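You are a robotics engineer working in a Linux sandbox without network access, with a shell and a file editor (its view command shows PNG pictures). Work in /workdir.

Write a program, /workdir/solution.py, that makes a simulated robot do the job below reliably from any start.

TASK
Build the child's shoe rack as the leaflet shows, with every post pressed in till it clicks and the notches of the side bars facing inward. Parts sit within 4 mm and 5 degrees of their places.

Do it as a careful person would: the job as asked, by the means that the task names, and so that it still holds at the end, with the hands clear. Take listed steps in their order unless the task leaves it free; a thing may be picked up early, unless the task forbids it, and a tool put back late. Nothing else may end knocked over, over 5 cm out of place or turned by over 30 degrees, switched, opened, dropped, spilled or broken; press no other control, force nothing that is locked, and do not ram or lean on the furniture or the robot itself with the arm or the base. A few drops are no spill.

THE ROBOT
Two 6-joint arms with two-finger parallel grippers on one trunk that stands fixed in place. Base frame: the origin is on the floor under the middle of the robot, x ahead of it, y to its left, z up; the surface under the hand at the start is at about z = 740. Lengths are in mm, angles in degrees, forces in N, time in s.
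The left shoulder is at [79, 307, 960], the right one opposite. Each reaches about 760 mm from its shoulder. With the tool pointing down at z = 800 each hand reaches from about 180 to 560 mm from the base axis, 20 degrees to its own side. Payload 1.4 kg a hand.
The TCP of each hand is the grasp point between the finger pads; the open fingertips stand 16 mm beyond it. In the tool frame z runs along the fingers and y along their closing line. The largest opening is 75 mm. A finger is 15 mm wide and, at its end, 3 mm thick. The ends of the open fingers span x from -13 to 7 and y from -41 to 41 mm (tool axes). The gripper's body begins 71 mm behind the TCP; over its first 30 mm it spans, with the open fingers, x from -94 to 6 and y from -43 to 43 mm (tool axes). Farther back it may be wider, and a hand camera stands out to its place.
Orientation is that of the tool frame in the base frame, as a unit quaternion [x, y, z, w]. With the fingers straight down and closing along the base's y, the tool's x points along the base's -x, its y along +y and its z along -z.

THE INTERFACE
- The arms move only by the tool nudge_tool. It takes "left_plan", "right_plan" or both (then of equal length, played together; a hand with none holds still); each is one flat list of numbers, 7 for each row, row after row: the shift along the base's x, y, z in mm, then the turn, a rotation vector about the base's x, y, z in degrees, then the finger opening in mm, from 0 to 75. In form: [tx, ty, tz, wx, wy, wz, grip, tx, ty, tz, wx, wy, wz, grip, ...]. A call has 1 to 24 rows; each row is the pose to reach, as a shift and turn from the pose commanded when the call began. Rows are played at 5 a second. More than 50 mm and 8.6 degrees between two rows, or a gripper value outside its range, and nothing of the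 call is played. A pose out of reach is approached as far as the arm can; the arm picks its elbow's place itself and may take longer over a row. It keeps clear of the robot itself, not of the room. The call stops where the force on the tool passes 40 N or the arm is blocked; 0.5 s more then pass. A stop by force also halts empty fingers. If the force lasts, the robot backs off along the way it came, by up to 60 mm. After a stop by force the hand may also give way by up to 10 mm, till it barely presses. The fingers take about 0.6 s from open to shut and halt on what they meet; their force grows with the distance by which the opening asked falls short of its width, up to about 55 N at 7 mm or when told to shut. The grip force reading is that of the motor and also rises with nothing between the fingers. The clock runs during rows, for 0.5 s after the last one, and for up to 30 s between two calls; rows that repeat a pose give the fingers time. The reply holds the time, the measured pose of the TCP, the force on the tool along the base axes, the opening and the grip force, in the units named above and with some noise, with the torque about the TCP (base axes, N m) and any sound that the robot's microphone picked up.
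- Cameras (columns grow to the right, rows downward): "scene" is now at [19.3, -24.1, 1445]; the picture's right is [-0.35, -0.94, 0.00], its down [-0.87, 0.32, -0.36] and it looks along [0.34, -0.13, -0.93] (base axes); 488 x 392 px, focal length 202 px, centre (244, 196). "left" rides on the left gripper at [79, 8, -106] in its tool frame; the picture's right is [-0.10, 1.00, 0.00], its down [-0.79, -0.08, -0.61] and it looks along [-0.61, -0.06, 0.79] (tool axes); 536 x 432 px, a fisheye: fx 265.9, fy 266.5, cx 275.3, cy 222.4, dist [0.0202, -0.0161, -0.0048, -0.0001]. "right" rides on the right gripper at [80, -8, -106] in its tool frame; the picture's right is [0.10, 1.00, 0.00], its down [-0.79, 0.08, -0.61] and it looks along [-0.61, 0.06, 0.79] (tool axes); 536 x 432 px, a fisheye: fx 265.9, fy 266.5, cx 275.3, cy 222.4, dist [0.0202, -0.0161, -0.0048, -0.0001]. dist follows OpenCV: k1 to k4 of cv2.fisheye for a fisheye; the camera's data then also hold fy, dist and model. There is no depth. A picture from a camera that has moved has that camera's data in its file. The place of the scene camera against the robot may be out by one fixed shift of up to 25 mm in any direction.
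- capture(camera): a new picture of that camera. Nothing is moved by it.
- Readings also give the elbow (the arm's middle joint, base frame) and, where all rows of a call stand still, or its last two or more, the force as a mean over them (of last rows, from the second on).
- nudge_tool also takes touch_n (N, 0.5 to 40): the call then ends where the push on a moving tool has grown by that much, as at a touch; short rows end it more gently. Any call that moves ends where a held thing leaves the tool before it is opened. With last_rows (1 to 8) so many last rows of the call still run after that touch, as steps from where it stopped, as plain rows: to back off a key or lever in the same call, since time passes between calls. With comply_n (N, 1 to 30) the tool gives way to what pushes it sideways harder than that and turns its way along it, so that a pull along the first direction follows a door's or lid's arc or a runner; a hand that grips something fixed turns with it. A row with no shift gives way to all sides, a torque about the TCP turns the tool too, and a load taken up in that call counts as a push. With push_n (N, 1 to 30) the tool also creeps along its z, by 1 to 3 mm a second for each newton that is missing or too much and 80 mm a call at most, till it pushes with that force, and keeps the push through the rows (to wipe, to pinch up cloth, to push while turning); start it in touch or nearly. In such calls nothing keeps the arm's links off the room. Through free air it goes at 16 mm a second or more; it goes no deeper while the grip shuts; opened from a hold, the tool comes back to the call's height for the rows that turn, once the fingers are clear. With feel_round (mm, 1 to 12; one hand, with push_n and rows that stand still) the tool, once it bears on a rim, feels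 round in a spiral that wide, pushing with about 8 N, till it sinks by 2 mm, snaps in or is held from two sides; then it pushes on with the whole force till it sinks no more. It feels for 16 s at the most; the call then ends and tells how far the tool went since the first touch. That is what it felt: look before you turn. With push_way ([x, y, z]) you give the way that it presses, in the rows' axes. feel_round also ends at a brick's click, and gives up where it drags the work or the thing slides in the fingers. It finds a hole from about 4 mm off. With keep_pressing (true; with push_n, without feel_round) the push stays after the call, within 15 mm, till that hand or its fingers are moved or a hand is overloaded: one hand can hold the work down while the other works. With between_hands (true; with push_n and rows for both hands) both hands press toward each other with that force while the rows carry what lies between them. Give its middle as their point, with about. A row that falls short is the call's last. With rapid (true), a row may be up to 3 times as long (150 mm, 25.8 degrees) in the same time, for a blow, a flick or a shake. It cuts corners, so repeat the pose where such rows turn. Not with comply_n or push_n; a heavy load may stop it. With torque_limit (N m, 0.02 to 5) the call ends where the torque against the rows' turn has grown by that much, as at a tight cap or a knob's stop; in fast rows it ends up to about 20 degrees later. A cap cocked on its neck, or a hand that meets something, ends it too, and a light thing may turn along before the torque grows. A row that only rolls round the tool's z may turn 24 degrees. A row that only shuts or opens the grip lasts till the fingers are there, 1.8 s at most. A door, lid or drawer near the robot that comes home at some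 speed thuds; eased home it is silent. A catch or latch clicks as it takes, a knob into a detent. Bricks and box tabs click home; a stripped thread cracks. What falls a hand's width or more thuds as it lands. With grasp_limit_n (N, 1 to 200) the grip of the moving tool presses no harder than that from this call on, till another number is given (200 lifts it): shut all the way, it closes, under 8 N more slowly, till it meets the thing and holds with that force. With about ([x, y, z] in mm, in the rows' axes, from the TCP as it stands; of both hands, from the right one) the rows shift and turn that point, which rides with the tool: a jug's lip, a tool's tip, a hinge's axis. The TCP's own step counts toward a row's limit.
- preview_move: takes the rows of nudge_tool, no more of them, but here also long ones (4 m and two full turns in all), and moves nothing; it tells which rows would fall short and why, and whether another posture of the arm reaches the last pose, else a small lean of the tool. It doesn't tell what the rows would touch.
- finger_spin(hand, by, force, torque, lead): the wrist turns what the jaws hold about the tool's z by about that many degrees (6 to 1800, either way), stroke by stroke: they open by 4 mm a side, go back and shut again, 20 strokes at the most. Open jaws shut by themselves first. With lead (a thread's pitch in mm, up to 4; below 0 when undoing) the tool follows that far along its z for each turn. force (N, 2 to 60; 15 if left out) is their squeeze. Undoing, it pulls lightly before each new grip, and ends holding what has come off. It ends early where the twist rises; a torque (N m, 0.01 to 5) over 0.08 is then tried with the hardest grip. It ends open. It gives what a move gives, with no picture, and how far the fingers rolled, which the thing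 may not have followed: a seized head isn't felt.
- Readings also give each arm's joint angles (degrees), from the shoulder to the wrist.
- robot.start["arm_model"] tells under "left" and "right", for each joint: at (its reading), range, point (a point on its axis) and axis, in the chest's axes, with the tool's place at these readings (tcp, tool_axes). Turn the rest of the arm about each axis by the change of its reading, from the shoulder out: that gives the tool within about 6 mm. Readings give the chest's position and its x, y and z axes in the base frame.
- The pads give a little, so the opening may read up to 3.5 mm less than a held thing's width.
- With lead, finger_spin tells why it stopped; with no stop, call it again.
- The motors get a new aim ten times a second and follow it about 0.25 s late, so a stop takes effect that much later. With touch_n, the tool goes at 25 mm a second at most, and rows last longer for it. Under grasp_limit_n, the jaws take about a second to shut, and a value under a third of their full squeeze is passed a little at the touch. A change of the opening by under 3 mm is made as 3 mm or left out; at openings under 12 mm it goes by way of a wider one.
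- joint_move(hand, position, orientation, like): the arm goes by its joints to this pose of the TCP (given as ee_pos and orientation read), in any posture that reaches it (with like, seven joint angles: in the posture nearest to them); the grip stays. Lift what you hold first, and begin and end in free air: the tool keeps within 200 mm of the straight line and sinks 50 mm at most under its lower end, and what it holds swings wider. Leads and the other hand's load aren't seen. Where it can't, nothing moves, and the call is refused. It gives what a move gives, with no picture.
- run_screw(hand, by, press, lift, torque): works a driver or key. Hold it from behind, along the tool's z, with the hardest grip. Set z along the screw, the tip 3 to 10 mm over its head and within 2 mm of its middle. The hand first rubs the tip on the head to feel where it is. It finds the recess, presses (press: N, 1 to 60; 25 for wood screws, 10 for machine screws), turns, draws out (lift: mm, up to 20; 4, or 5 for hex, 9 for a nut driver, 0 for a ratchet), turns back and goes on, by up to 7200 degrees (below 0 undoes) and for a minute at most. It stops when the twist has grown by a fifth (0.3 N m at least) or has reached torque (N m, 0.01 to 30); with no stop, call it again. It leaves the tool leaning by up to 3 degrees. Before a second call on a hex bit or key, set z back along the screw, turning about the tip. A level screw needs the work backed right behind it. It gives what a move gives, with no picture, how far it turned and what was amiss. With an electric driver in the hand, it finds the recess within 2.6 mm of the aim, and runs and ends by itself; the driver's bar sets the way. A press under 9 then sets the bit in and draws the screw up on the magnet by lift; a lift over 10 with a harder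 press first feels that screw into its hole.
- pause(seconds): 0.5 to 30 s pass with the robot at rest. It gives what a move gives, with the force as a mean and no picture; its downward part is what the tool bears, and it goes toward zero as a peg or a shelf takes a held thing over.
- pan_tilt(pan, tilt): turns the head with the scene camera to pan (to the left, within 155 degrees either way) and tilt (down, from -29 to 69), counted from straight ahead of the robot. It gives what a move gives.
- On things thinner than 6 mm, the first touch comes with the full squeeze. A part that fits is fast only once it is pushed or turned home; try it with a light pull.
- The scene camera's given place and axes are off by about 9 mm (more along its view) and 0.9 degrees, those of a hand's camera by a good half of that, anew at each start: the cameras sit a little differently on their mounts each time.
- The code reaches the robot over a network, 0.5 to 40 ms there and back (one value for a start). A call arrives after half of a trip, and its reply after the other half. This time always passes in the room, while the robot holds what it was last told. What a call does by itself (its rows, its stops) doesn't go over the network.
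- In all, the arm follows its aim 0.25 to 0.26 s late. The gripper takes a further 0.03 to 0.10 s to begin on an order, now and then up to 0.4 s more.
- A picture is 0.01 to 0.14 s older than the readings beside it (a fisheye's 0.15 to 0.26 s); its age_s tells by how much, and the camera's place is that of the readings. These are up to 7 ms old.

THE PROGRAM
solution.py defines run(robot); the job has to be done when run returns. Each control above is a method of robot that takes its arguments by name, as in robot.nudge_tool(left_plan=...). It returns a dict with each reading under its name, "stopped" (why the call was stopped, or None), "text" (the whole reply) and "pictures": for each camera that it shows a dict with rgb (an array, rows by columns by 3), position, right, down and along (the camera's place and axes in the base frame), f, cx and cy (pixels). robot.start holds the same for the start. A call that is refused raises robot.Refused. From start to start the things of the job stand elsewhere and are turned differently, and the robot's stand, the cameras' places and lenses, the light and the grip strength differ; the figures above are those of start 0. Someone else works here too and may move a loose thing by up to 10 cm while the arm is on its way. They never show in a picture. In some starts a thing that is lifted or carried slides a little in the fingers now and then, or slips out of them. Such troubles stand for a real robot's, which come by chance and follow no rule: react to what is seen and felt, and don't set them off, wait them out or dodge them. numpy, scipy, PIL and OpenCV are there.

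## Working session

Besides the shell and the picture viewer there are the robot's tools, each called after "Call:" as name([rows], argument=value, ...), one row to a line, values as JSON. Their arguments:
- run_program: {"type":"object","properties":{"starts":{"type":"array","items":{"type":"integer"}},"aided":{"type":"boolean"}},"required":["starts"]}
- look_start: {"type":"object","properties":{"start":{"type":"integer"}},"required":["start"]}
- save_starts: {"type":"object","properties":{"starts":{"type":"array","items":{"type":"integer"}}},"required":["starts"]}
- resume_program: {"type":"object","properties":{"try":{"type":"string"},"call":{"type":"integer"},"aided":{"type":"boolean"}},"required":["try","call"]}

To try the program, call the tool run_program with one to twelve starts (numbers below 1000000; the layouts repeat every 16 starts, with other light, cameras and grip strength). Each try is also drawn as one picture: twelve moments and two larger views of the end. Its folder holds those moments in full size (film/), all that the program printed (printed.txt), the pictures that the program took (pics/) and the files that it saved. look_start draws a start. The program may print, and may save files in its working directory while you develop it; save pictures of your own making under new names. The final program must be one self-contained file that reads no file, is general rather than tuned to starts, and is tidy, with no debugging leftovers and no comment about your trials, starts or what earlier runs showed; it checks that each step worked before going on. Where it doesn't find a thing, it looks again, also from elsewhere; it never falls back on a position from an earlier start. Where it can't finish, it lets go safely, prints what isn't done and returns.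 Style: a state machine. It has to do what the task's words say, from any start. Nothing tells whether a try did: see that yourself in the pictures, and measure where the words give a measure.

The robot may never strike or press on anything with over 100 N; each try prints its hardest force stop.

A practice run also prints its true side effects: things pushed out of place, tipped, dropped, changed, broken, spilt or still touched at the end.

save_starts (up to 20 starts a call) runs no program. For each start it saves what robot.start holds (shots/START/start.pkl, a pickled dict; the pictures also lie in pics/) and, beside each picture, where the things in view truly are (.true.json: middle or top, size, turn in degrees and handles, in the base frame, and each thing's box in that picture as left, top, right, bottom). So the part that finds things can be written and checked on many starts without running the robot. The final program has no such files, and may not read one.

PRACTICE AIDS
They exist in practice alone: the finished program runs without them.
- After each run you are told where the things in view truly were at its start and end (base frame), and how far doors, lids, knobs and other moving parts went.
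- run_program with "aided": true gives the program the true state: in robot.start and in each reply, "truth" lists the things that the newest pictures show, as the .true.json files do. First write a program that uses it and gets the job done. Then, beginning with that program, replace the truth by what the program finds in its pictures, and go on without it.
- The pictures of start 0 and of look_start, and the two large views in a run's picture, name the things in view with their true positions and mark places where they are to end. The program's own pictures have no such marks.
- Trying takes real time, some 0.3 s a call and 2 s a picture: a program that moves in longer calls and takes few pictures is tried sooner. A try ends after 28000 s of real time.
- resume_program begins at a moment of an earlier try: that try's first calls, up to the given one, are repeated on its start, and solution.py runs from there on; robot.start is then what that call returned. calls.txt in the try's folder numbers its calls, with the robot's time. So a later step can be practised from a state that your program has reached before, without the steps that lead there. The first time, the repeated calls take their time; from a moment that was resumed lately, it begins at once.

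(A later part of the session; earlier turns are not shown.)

View /workdir/v/a.png

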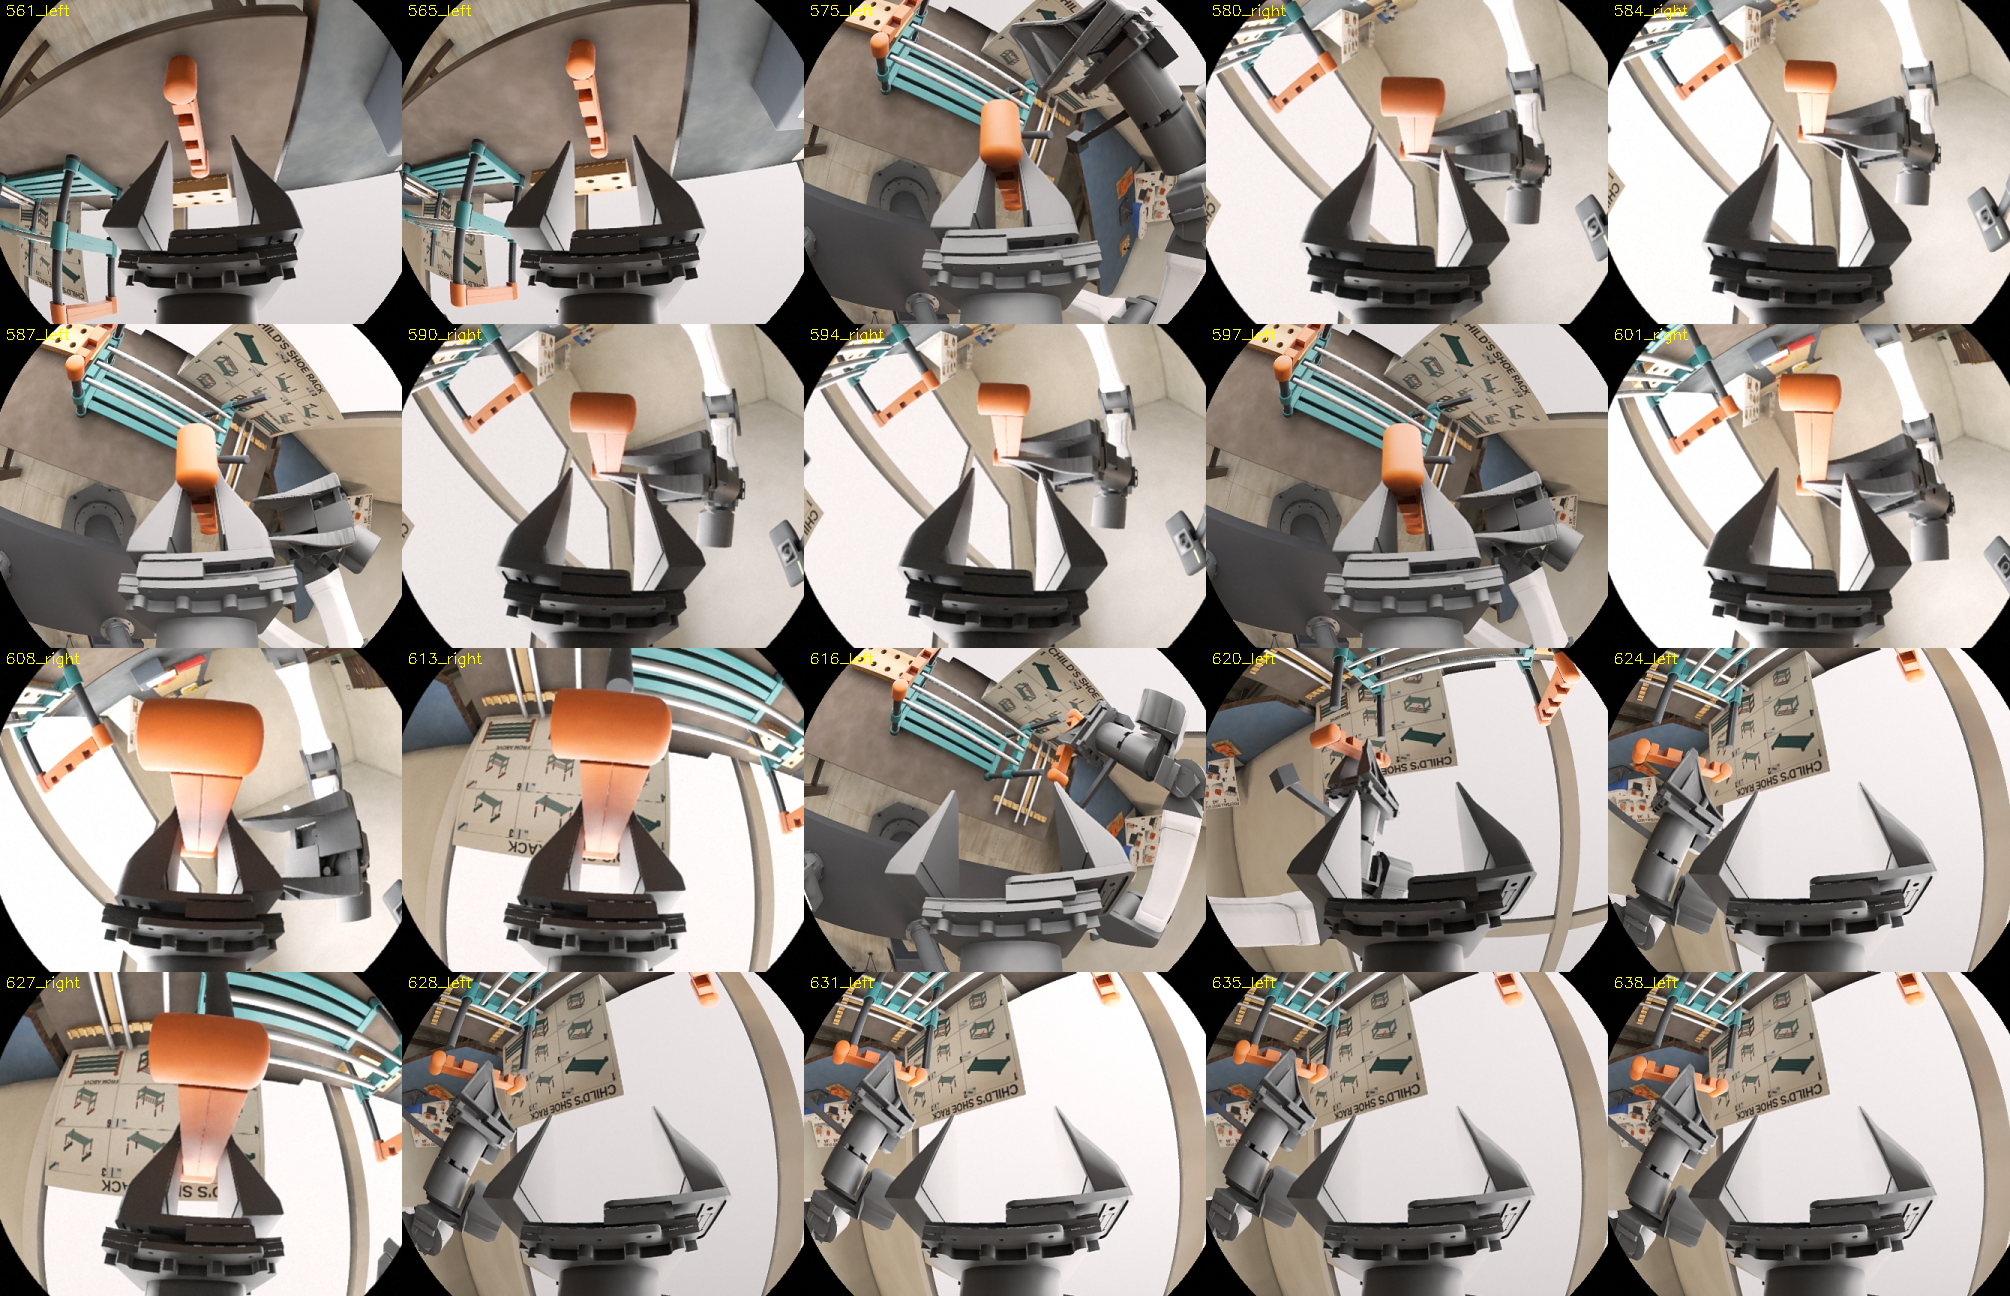

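```bash
cd /workdir && sed -n 1,8p src/g_plan.py; sed -n 41,56p src/g_plan.py; sed -n 111,177p src/g_plan.py; sed -n 224,274p src/g_plan.py; python - <<'E'
import json,numpy as np
np.set_printoptions(precision=2,suppress=True)
for n in ('575_left','580_right','601_right','608_right','613_right','627_right'):
    p=json.load(open(f'/workdir/runs/030_start102/pics/{n}.json')); print(n,np.array(p['position']),'right',np.array(p['right']),'along',np.array(p['along']))
E
```

```text
# ---------------------------------------------------------------- choosing grasps, relays and viewpoints

Grasp = collections.namedtuple("Grasp", "pose opening cost firm")
Move = collections.namedtuple("Move", "cost action hand part place tool opening partner", defaults=[None])
HOVER = 55.0
SPINS = np.array([turn("z", angle) for angle in range(0, 360, 15)])


def moved_with(kind, old, new, T):
    """Pose T, moved as a part has moved from old to new; a rod's turn about itself or end for end doesn't count."""
    if kind.round:
        a, b = old[:3, 2], new[:3, 2]
        new = pose(aligned(a, np.sign(a @ b) * b)[:3, :3] @ old[:3, :3], new[:3, 3])
    return new @ inv(old) @ T


def way_in(purpose, T):
    """The direction in which a hand comes to its pose."""
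    if purpose == "meet":
        return T[..., :3, 2]
    across = T[..., :3, 1] * (purpose == "pick")
    return unit(across * across[..., 2:] - UP)


    def stations(self, kind):
        """Poses in the air at which a part may go from hand to hand."""
        level = aligned(kind.axis, np.array([0, 1.0, 0])) @ at(*-kind.shape.ball[:3])
        if kind.round:
            return [at(x, 0, z) @ turn("z", yaw + end) @ level
                    for x, z in ((300, 1080), (380, 1060), (350, 1150)) for yaw in (0, -25, 25) for end in (0, 180)]
        random = np.random.default_rng(round(10 * self.whim))
        draws = random.uniform([290, -50, 1060, 0, -1, 0], [420, 50, 1170, 360, 1, 360], (400, 6))
        return [at(x, y, z) @ turn("z", yaw) @ turn("x", np.arcsin(rise) / DEG) @ turn("y", roll) @ level
                for x, y, z, yaw, rise, roll in draws]

    def spots(self, part):
        """Poses for a bar on the table, with free room round them; rods would roll away."""
        if part.kind.round:
            return []
        low, high = self.room.low + 20, self.room.high - 20
        steps = np.arange(2500)[:, None] * [0.81917, 0.67104, 0.5497] + self.whim
        places = np.r_[low, 0] + steps % 1 * np.r_[high - low, 360]
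        places = np.array([at(x, y, TABLE) @ turn("z", angle) @ part.kind.rests[0] for x, y, angle in places])
        balls = moved_balls(places, part.kind.balls)
        inside = np.all((balls[..., :2] > low) & (balls[..., :2] < high), (1, 2))
        return places[inside][self.room.distance(balls[inside] + [0, 0, 14, 0], [part]).min(1) > 13][:300]

    @staticmethod
    def apart(kind, grasps):
        """For each two grasps: nothing if both hands fit on the part at once, else infinity."""
        hands = np.array([moved_balls(g.pose, hand_balls(g.opening + 10)[0]) for g in grasps])
        if kind.round:
            hands[..., 0], hands[..., 1] = norm(hands[..., :2]), 0
        return np.array([np.where(ball_gaps(hands, balls) > 14, 0, np.inf) for balls in hands])

    def relays(self, part, grasps, value, wanted, spots, stations):
        """Lowers the value of each grasp where a spot on the table, or the other hand at a station, helps.

        Returns the first moves of these ways, and the cost of going on from each spot.
        Without stations, only the handy grasps and the wanted ones are followed up.
        """
        moves, onward, price = {}, np.zeros(0), np.array([g.cost for g in grasps])
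        apart = self.apart(part.kind, grasps) if len(stations) else None
        used = {hand: wanted[hand] | (price < 1) | bool(len(stations)) for hand in HANDS}
        air, table = ({hand: self.options(hand, part, grasps, places, purpose, used[hand]) for hand in HANDS if len(places)}
                      for places, purpose in ((stations, "meet"), (spots, "pick")))
        for _, hand in itertools.product(range(3), HANDS):
            other = OTHER[hand]
            if table:
                onward = np.min([(table[h][0] + price + value[h]).min(1) for h in HANDS], 0)
                total = table[hand][0] + onward[:, None] + self.SET_DOWN
                for g in np.flatnonzero(total.min(0) < value[hand]):
                    s = total[:, g].argmin()
                    value[hand][g] = total[s, g]
                    moves[hand, g] = Move(total[s, g], "set_down", hand, part, spots[s], table[hand][1][s, g], grasps[g].opening)
            for g in range(len(grasps)) if air else ():
                total = air[hand][0][:, g, None] + apart[g] + air[other][0] + price + value[other] + self.HAND_OVER[part.kind]
                s, k = np.unravel_index(total.argmin(), total.shape)
                if total[s, k] < value[hand][g]:
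                    T, value[hand][g] = air[hand][1][s, g], total[s, k]
                    place = T @ inv(grasps[g].pose)
                    partner = Move(0, "meet", other, part, place, air[other][1][s, k], grasps[k].opening + 10)
                    moves[hand, g] = Move(total[s, k], "hand_over", hand, part, place, T, grasps[g].opening + 10, partner)
        return moves, onward

    def helps(self, part):
        """Ever more help for a part, each with the cost above which it is worth weighing: spots, and stations."""
        spots = self.spots(part)
        if len(spots):
            yield self.CHEAP, spots, ()
        yield 12 if len(spots) else self.CHEAP, spots, self.stations(part.kind)
    @staticmethod
    def present_grasp(part):
        return Grasp(inv(part.pose), 46 if part.kind in BARS else GRASPS[part.kind][0].opening, np.inf, True)

    def holds(self, part, purpose):
        """Each grasp of a part where it is, for each hand, with the move that takes it."""
        grasps = GRASPS[part.kind]
        for hand in HANDS:
            cost, T = self.options(hand, part, grasps, [part.pose], purpose)
            for g, grasp in enumerate(grasps):
                yield grasp, Move(cost[0, g] + grasp.cost, purpose, hand, part, part.pose, T[0, g], grasp.opening)

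    def easiest(self, part, purpose):
        return min((move for _, move in self.holds(part, purpose)), key=lambda move: move.cost)

    def standing_aside(self, posts, bars):
        """For each loose post, a surcharge unless it is among those that most keep a hand from one of the bars."""
        gaps = np.full(len(posts), 20.0)
        for bar in bars:
            with self.room.foreseen((), (POST,)):
                move = self.easiest(bar, "pick")
            if self.easiest(bar, "pick").cost > move.cost + 3:
                q = self.belief.kin[move.hand].inverse(np.array([shifted(move.tool, rise * UP) for rise in (0, 25, HOVER)]))
                body = self.room.body(move.hand, q, move.opening).reshape(-1, 4)
                gaps = np.minimum(gaps, [ball_gaps(moved_balls(post.pose, POST.balls), body) for post in posts])
        return np.minimum((gaps - gaps.min()) / 2, 10)

    def stow(self, bar, seat, future):
        """The next move toward standing a bar where it is easy to bring to its seat in the future.

        By then the table will have more room, so no grasp counts as a dead end.
        """
        grasps, moves = GRASPS[bar.kind], [Move(np.inf, "set_down", bar.hand, bar, None, None, 0)]
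        with self.room.foreseen(future[0], ()):
            spots = self.spots(bar)
        with self.room.foreseen(*future):
            value = {hand: cost.clip(max=12) for hand, cost in self.seatings(bar, grasps, seat)[0].items()}
            onward = self.relays(bar, grasps, value, dict.fromkeys(HANDS, False), spots, ())[1]
        if bar.hand:
            holds = [(self.present_grasp(bar), moves[0]._replace(cost=0))]
        else:
            holds = sorted(self.holds(bar, "pick"), key=lambda hold: hold[1].cost)[:12]
        for grasp, move in holds if len(spots) else ():
            cost, T = self.options(move.hand, bar, [grasp], spots, "pick")
            total = move.cost + self.SET_DOWN + cost[:, 0] + onward
            s = total.argmin()
            move = move._replace(place=spots[s], tool=T[s, 0], opening=grasp.opening) if bar.hand else move
            moves.append(move._replace(cost=total[s]))
        return min(moves, key=lambda move: move.cost)

    def lookout(self, hand, points, distance, across=None, unlike=(), avoid=None, part=None):
575_left [ 335.6  138.4 1242.7] right [ 0.32 -0.81  0.49] along [ 0.03 -0.51 -0.86]
580_right [ 286.4 -123.7 1012.6] right [-0.9  -0.03  0.43] along [0.27 0.75 0.61]
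601_right [ 311.9 -140.9 1054.7] right [-0.91 -0.04  0.41] along [0.14 0.91 0.4 ]
608_right [ 299.7  -71.6 1047.4] right [-0.91 -0.06  0.4 ] along [0.14 0.89 0.43]
613_right [ 358.6  -93.8 1088.3] right [-0.04  1.   -0.07] along [ 0.94  0.01 -0.33]
627_right [ 357.4 -101.1 1067.6] right [-0.07  1.   -0.02] along [ 0.94  0.06 -0.33]
```

```bash
cd /workdir && cat > dev/t127.py <<'E'
from common import *
def parts(job,hand,T,F=24):
    kin=job.belief.kin[hand]; q=kin.inverse(T); aim=q-F*kin.jacobian(q,T[:3,3])[2]/Arm.STIFFNESS
    return 'leeway %.0f margin %.0f gap %.0f'%(job.room.leeway(hand,aim,36),kin.margin(q),job.room.clearance(hand,q,36,ignore=[job.move.part],alone=True)),(q/DEG).round()
for run,n,k in (('29.37',271,'press'),):
  job=snap(run,n,k); job.planner.whim=0; job.planner.shunned=[]; part=job.seat.part; place=job.belief.shelf.pose@job.seat.pose
  for hand in HANDS:
    for along,tilt,depth in [(42,t,0) for t in (43,30,15,0,-15,-30)]+[(50,t,0) for t in (15,0,-15,-30)]+[(33,t,9) for t in (-40,-55,-70,62,90)]+[(45,t,9) for t in (-40,-55,62,75)]:
        G=rod_grasps(36,[(along,tilt,depth,0)])[:1]
        cost,T=job.planner.options(hand,part,G,[place],'press')
        if cost[0,0]<30: print(hand,along,tilt,'%.1f'%cost[0,0],T[0,0][:3,2],*parts(job,hand,T[0,0]))
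E
python dev/t127.py
```

```text
left 33 -40 14.3 [-0.47 -0.44 -0.76] leeway -1 margin 11 gap 4 [ 60.  53.  75.  42.  51. 107.]
left 33 -55 18.3 [-0.6  -0.57 -0.57] leeway -11 margin 10 gap 4 [ 57.  55.  80.  30.  36. 108.]
left 33 62 18.1 [-0.64 -0.61 -0.47] leeway -16 margin 29 gap 3 [ 61.  49.  81.  26.  31. -62.]
left 45 -40 4.7 [-0.47 -0.44 -0.76] leeway 1 margin 11 gap 5 [ 60.  51.  74.  44.  51. 107.]
left 45 -55 16.7 [-0.6  -0.57 -0.57] leeway -9 margin 10 gap 7 [ 57.  54.  80.  32.  36. 108.]
left 45 62 16.3 [-0.64 -0.61 -0.47] leeway -14 margin 29 gap 5 [ 61.  47.  80.  28.  31. -62.]
left 45 75 19.7 [-0.7  -0.67 -0.26] leeway -22 margin 17 gap 5 [ 58.  48.  89.   6.  19. -52.]
right 42 30 21.6 [-0.24  0.44 -0.87] leeway -27 margin 14 gap 3 [  16.  -13.  148.   52.   61. -104.]
right 42 15 15.5 [ 0.26 -0.01 -0.97] leeway -17 margin 22 gap 10 [ 35. -23. 153.  38.  99.  36.]
right 42 0 0.0 [-0. -0. -1.] leeway 12 margin 31 gap 14 [ 27.  -8. 144.  45.  90.  29.]
right 42 -15 0.1 [-0.22  0.13 -0.97] leeway 48 margin 35 gap 12 [ 14.   1. 140.  50.  79.  44.]
right 42 -30 1.1 [-0.43  0.26 -0.86] leeway 65 margin 31 gap 9 [  7.  14. 133.  57.  72.  35.]
right 50 15 13.8 [ 0.26 -0.01 -0.97] leeway -13 margin 24 gap 10 [ 35. -24. 151.  41.  99.  36.]
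right 50 0 0.0 [-0. -0. -1.] leeway 12 margin 33 gap 15 [ 27.  -9. 142.  47.  90.  29.]
right 50 -15 0.3 [-0.22  0.13 -0.97] leeway 49 margin 36 gap 12 [ 14.  -1. 139.  52.  79.  44.]
right 50 -30 1.2 [-0.43  0.26 -0.86] leeway 73 margin 29 gap 10 [  7.  13. 132.  59.  72.  35.]
right 33 -40 1.7 [-0.45  0.46 -0.77] leeway 67 margin 31 gap 6 [ -3.  21. 133.  57.  64.  36.]
right 33 -55 27.1 [-0.57  0.59 -0.57] leeway 66 margin 23 gap -2 [ -7.  37. 126.  65.  59.  25.]
right 45 -40 2.3 [-0.45  0.46 -0.77] leeway 77 margin 28 gap 6 [ -3.  19. 133.  60.  64.  36.]
right 45 -55 28.2 [-0.57  0.59 -0.57] leeway 73 margin 20 gap -2 [ -7.  34. 126.  68.  59.  25.]
```

```bash
cd /workdir && cat > dev/t128.py <<'E'
from common import *
import glob
for f in sorted(glob.glob('/workdir/runs/02[89]_*')):
    run=f[-11:].lstrip('/s').replace('_start','.'); run=os.path.basename(f).replace('_start','.'); tr=open(f+'/trace.txt').read().split('\n')
    for a in sorted(glob.glob(f+'/snaps/state*_secure.pkl'),key=number):
        n=number(a); i=next(i for i,l in enumerate(tr) if l.startswith(f'#{n} secure'))
        if 'near' not in tr[i] or 'post' not in tr[i] or 'lower' not in tr[i]: continue
        job=snap(run,n,'secure'); res=tr[i+2]; short='out of reach' in res; 
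        hand=job.move.hand; kin=job.belief.kin[hand]; T=job.move.tool
        q=kin.inverse(T); aim=q-24*kin.jacobian(q,T[:3,3])[2]/Arm.STIFFNESS; l=job.room.leeway(hand,aim,36)
        if short or l<30: print(run,n,job.seat.name,hand,'SHORT' if short else 'ok   ','%.0f'%l,'own %.0f'%job.room.own_gap(hand,aim,job.room.body(hand,aim,36)),'cost %.1f'%job.move.cost)
E
python dev/t128.py
```

```text
028.16 124 lower near left post left ok    1 own 1 cost 0.2
028.17 135 lower near left post left ok    14 own 14 cost 0.1
028.17 175 lower near right post left ok    -13 own 96 cost 0.4
028.18 146 lower near left post left ok    16 own 16 cost 0.1
028.18 180 lower near right post left SHORT -27 own 64 cost 0.5
028.18 208 lower near right post left ok    -18 own 45 cost 0.6
028.21 229 lower near left post left ok    0 own 0 cost 0.1
028.24 157 lower near left post left ok    20 own 25 cost 0.1
028.24 203 lower near right post left SHORT -20 own 120 cost 0.7
028.25 164 lower near left post left ok    13 own 13 cost 0.1
028.26 124 lower near left post left ok    20 own 29 cost 0.1
028.26 155 lower near right post left SHORT -13 own 61 cost 0.9
028.28 129 lower near left post left ok    3 own 3 cost 0.2
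028.28 161 lower near right post left SHORT -28 own 54 cost 0.5
028.28 197 lower near right post left SHORT -26 own 66 cost 0.5
028.30 209 lower near left post left ok    23 own 42 cost 0.1
028.30 249 lower near right post left ok    26 own 171 cost 0.7
028.39 178 lower near left post left ok    20 own 36 cost 0.1
029.29 164 lower near right post left ok    29 own 206 cost 2.0
029.31 130 lower near left post left ok    7 own 7 cost 0.1
029.32 153 lower near left post left ok    9 own 16 cost 0.2
029.34 148 lower near left post left ok    14 own 14 cost 0.1
029.34 185 lower near right post left ok    9 own 50 cost 0.6
029.37 167 lower near left post left ok    7 own 7 cost 0.1
029.37 218 lower near right post right SHORT -49 own -49 cost 13.4
029.37 238 lower near right post right SHORT -46 own -46 cost 12.3
029.37 264 lower near right post right SHORT -46 own -46 cost 12.3
029.44 125 lower near left post left ok    3 own 3 cost 0.1
029.44 167 lower near right post left ok    2 own 35 cost 0.6
029.46 128 lower near left post left ok    22 own 41 cost 0.1
029.55 156 lower near left post left ok    19 own 37 cost 0.1
029.71 186 lower near left post left ok    19 own 35 cost 0.1
```

```bash
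cd /workdir && cat > dev/x.py <<'E'
from ed import sub
sub('src/g_plan.py',
'''                cost[i] += (leeway < 0) * (9 - 0.35 * leeway)
''',
'''                cost[i] += np.interp(leeway, [-60, -10, 0, 12], [30, 12, 3, 0])
''',
'''    POST: rod_grasps(36, [(42, 30, 0, 0), (42, 43, 0, 0.5), (42, 15, 0, 0.8), (33, 62, 9, 3), (33, 90, 9, 5),
                          (-33, 90, 9, 5), (33, -55, 9, 4)]),
''',
'''    POST: rod_grasps(36, [(42, 30, 0, 0), (42, 43, 0, 0.5), (42, 15, 0, 0.8), (42, 0, 0, 2), (42, -18, 0, 2.8),
                          (33, 62, 9, 3), (33, 90, 9, 5), (-33, 90, 9, 5), (33, -55, 9, 4)]),
''')
sub('src/h_job.py',
'''        """A rail goes in with one end first, slides on till that end touches the back of its notch, and is then levelled."""
''',
'''        """A rail goes in with one end first and slides to the back of that notch; then it is levelled and centred."""
''',
'''        arm.shove(self.goal(place, [-1, 0, 2]))
''',
'''        touch = (inv(self.belief.shelf.pose) @ self.belief.where(self.move.part) - place)[0, 3]
        arm.shove(self.goal(place, [touch + 1.5, 0, 2]))
''')
E
(cd dev && python x.py); timeout 500 python dev/fake.py 0 5 12 2>&1 | tail -6 | cut -c1-300; ./mk.sh
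```

```text
The rack is built.
L5 58s calls 311 pics 102 rows 2853 worst (1, 'pick', 'right top bar', 'right') Mpl7 sl Mpl13 sl Ppl0 fl0 Ppr1 fr0 Ppl0 fl0 Ppl7 hl fr0 Mpl1 fl0 Mpr2 fr0 Rpr1 lr Rpr1 lr Rpr2 lr v11 v11 v11 v11 v11 v11 Tpl9 sl Tpl11 sl Ppl1 fl0 Ppr5 fr0 Ppl1 fl0 Ppl5 fl1 Tpl1 fl0 Tpr3 fr0 Rpr5 lr Rpr5 lr Rpr6 lr v11
The rack is built.
L12 60s calls 300 pics 96 rows 2735 worst (-5, 'pick', 'right top bar', 'right') Mpl9 sl Ppl0 fl0 Ppl1 fl1 Ppl0 fl0 Ppl1 fl1 Mpl1 fl0 Mpl4 fl1 Rpr2 lr Rpr1 lr Rpr1 lr v11 v11 v11 v11 v11 v11 Tpl11 sl Tpl12 sl Ppl0 fl0 Ppl3 fl2 Ppl0 fl0 Ppl1 fl1 Tpl2 fl0 Tpr3 fr0 Rpr7 lr Rpr6 lr Rpr6 lr v11 v11 v11 v
MB 508
```

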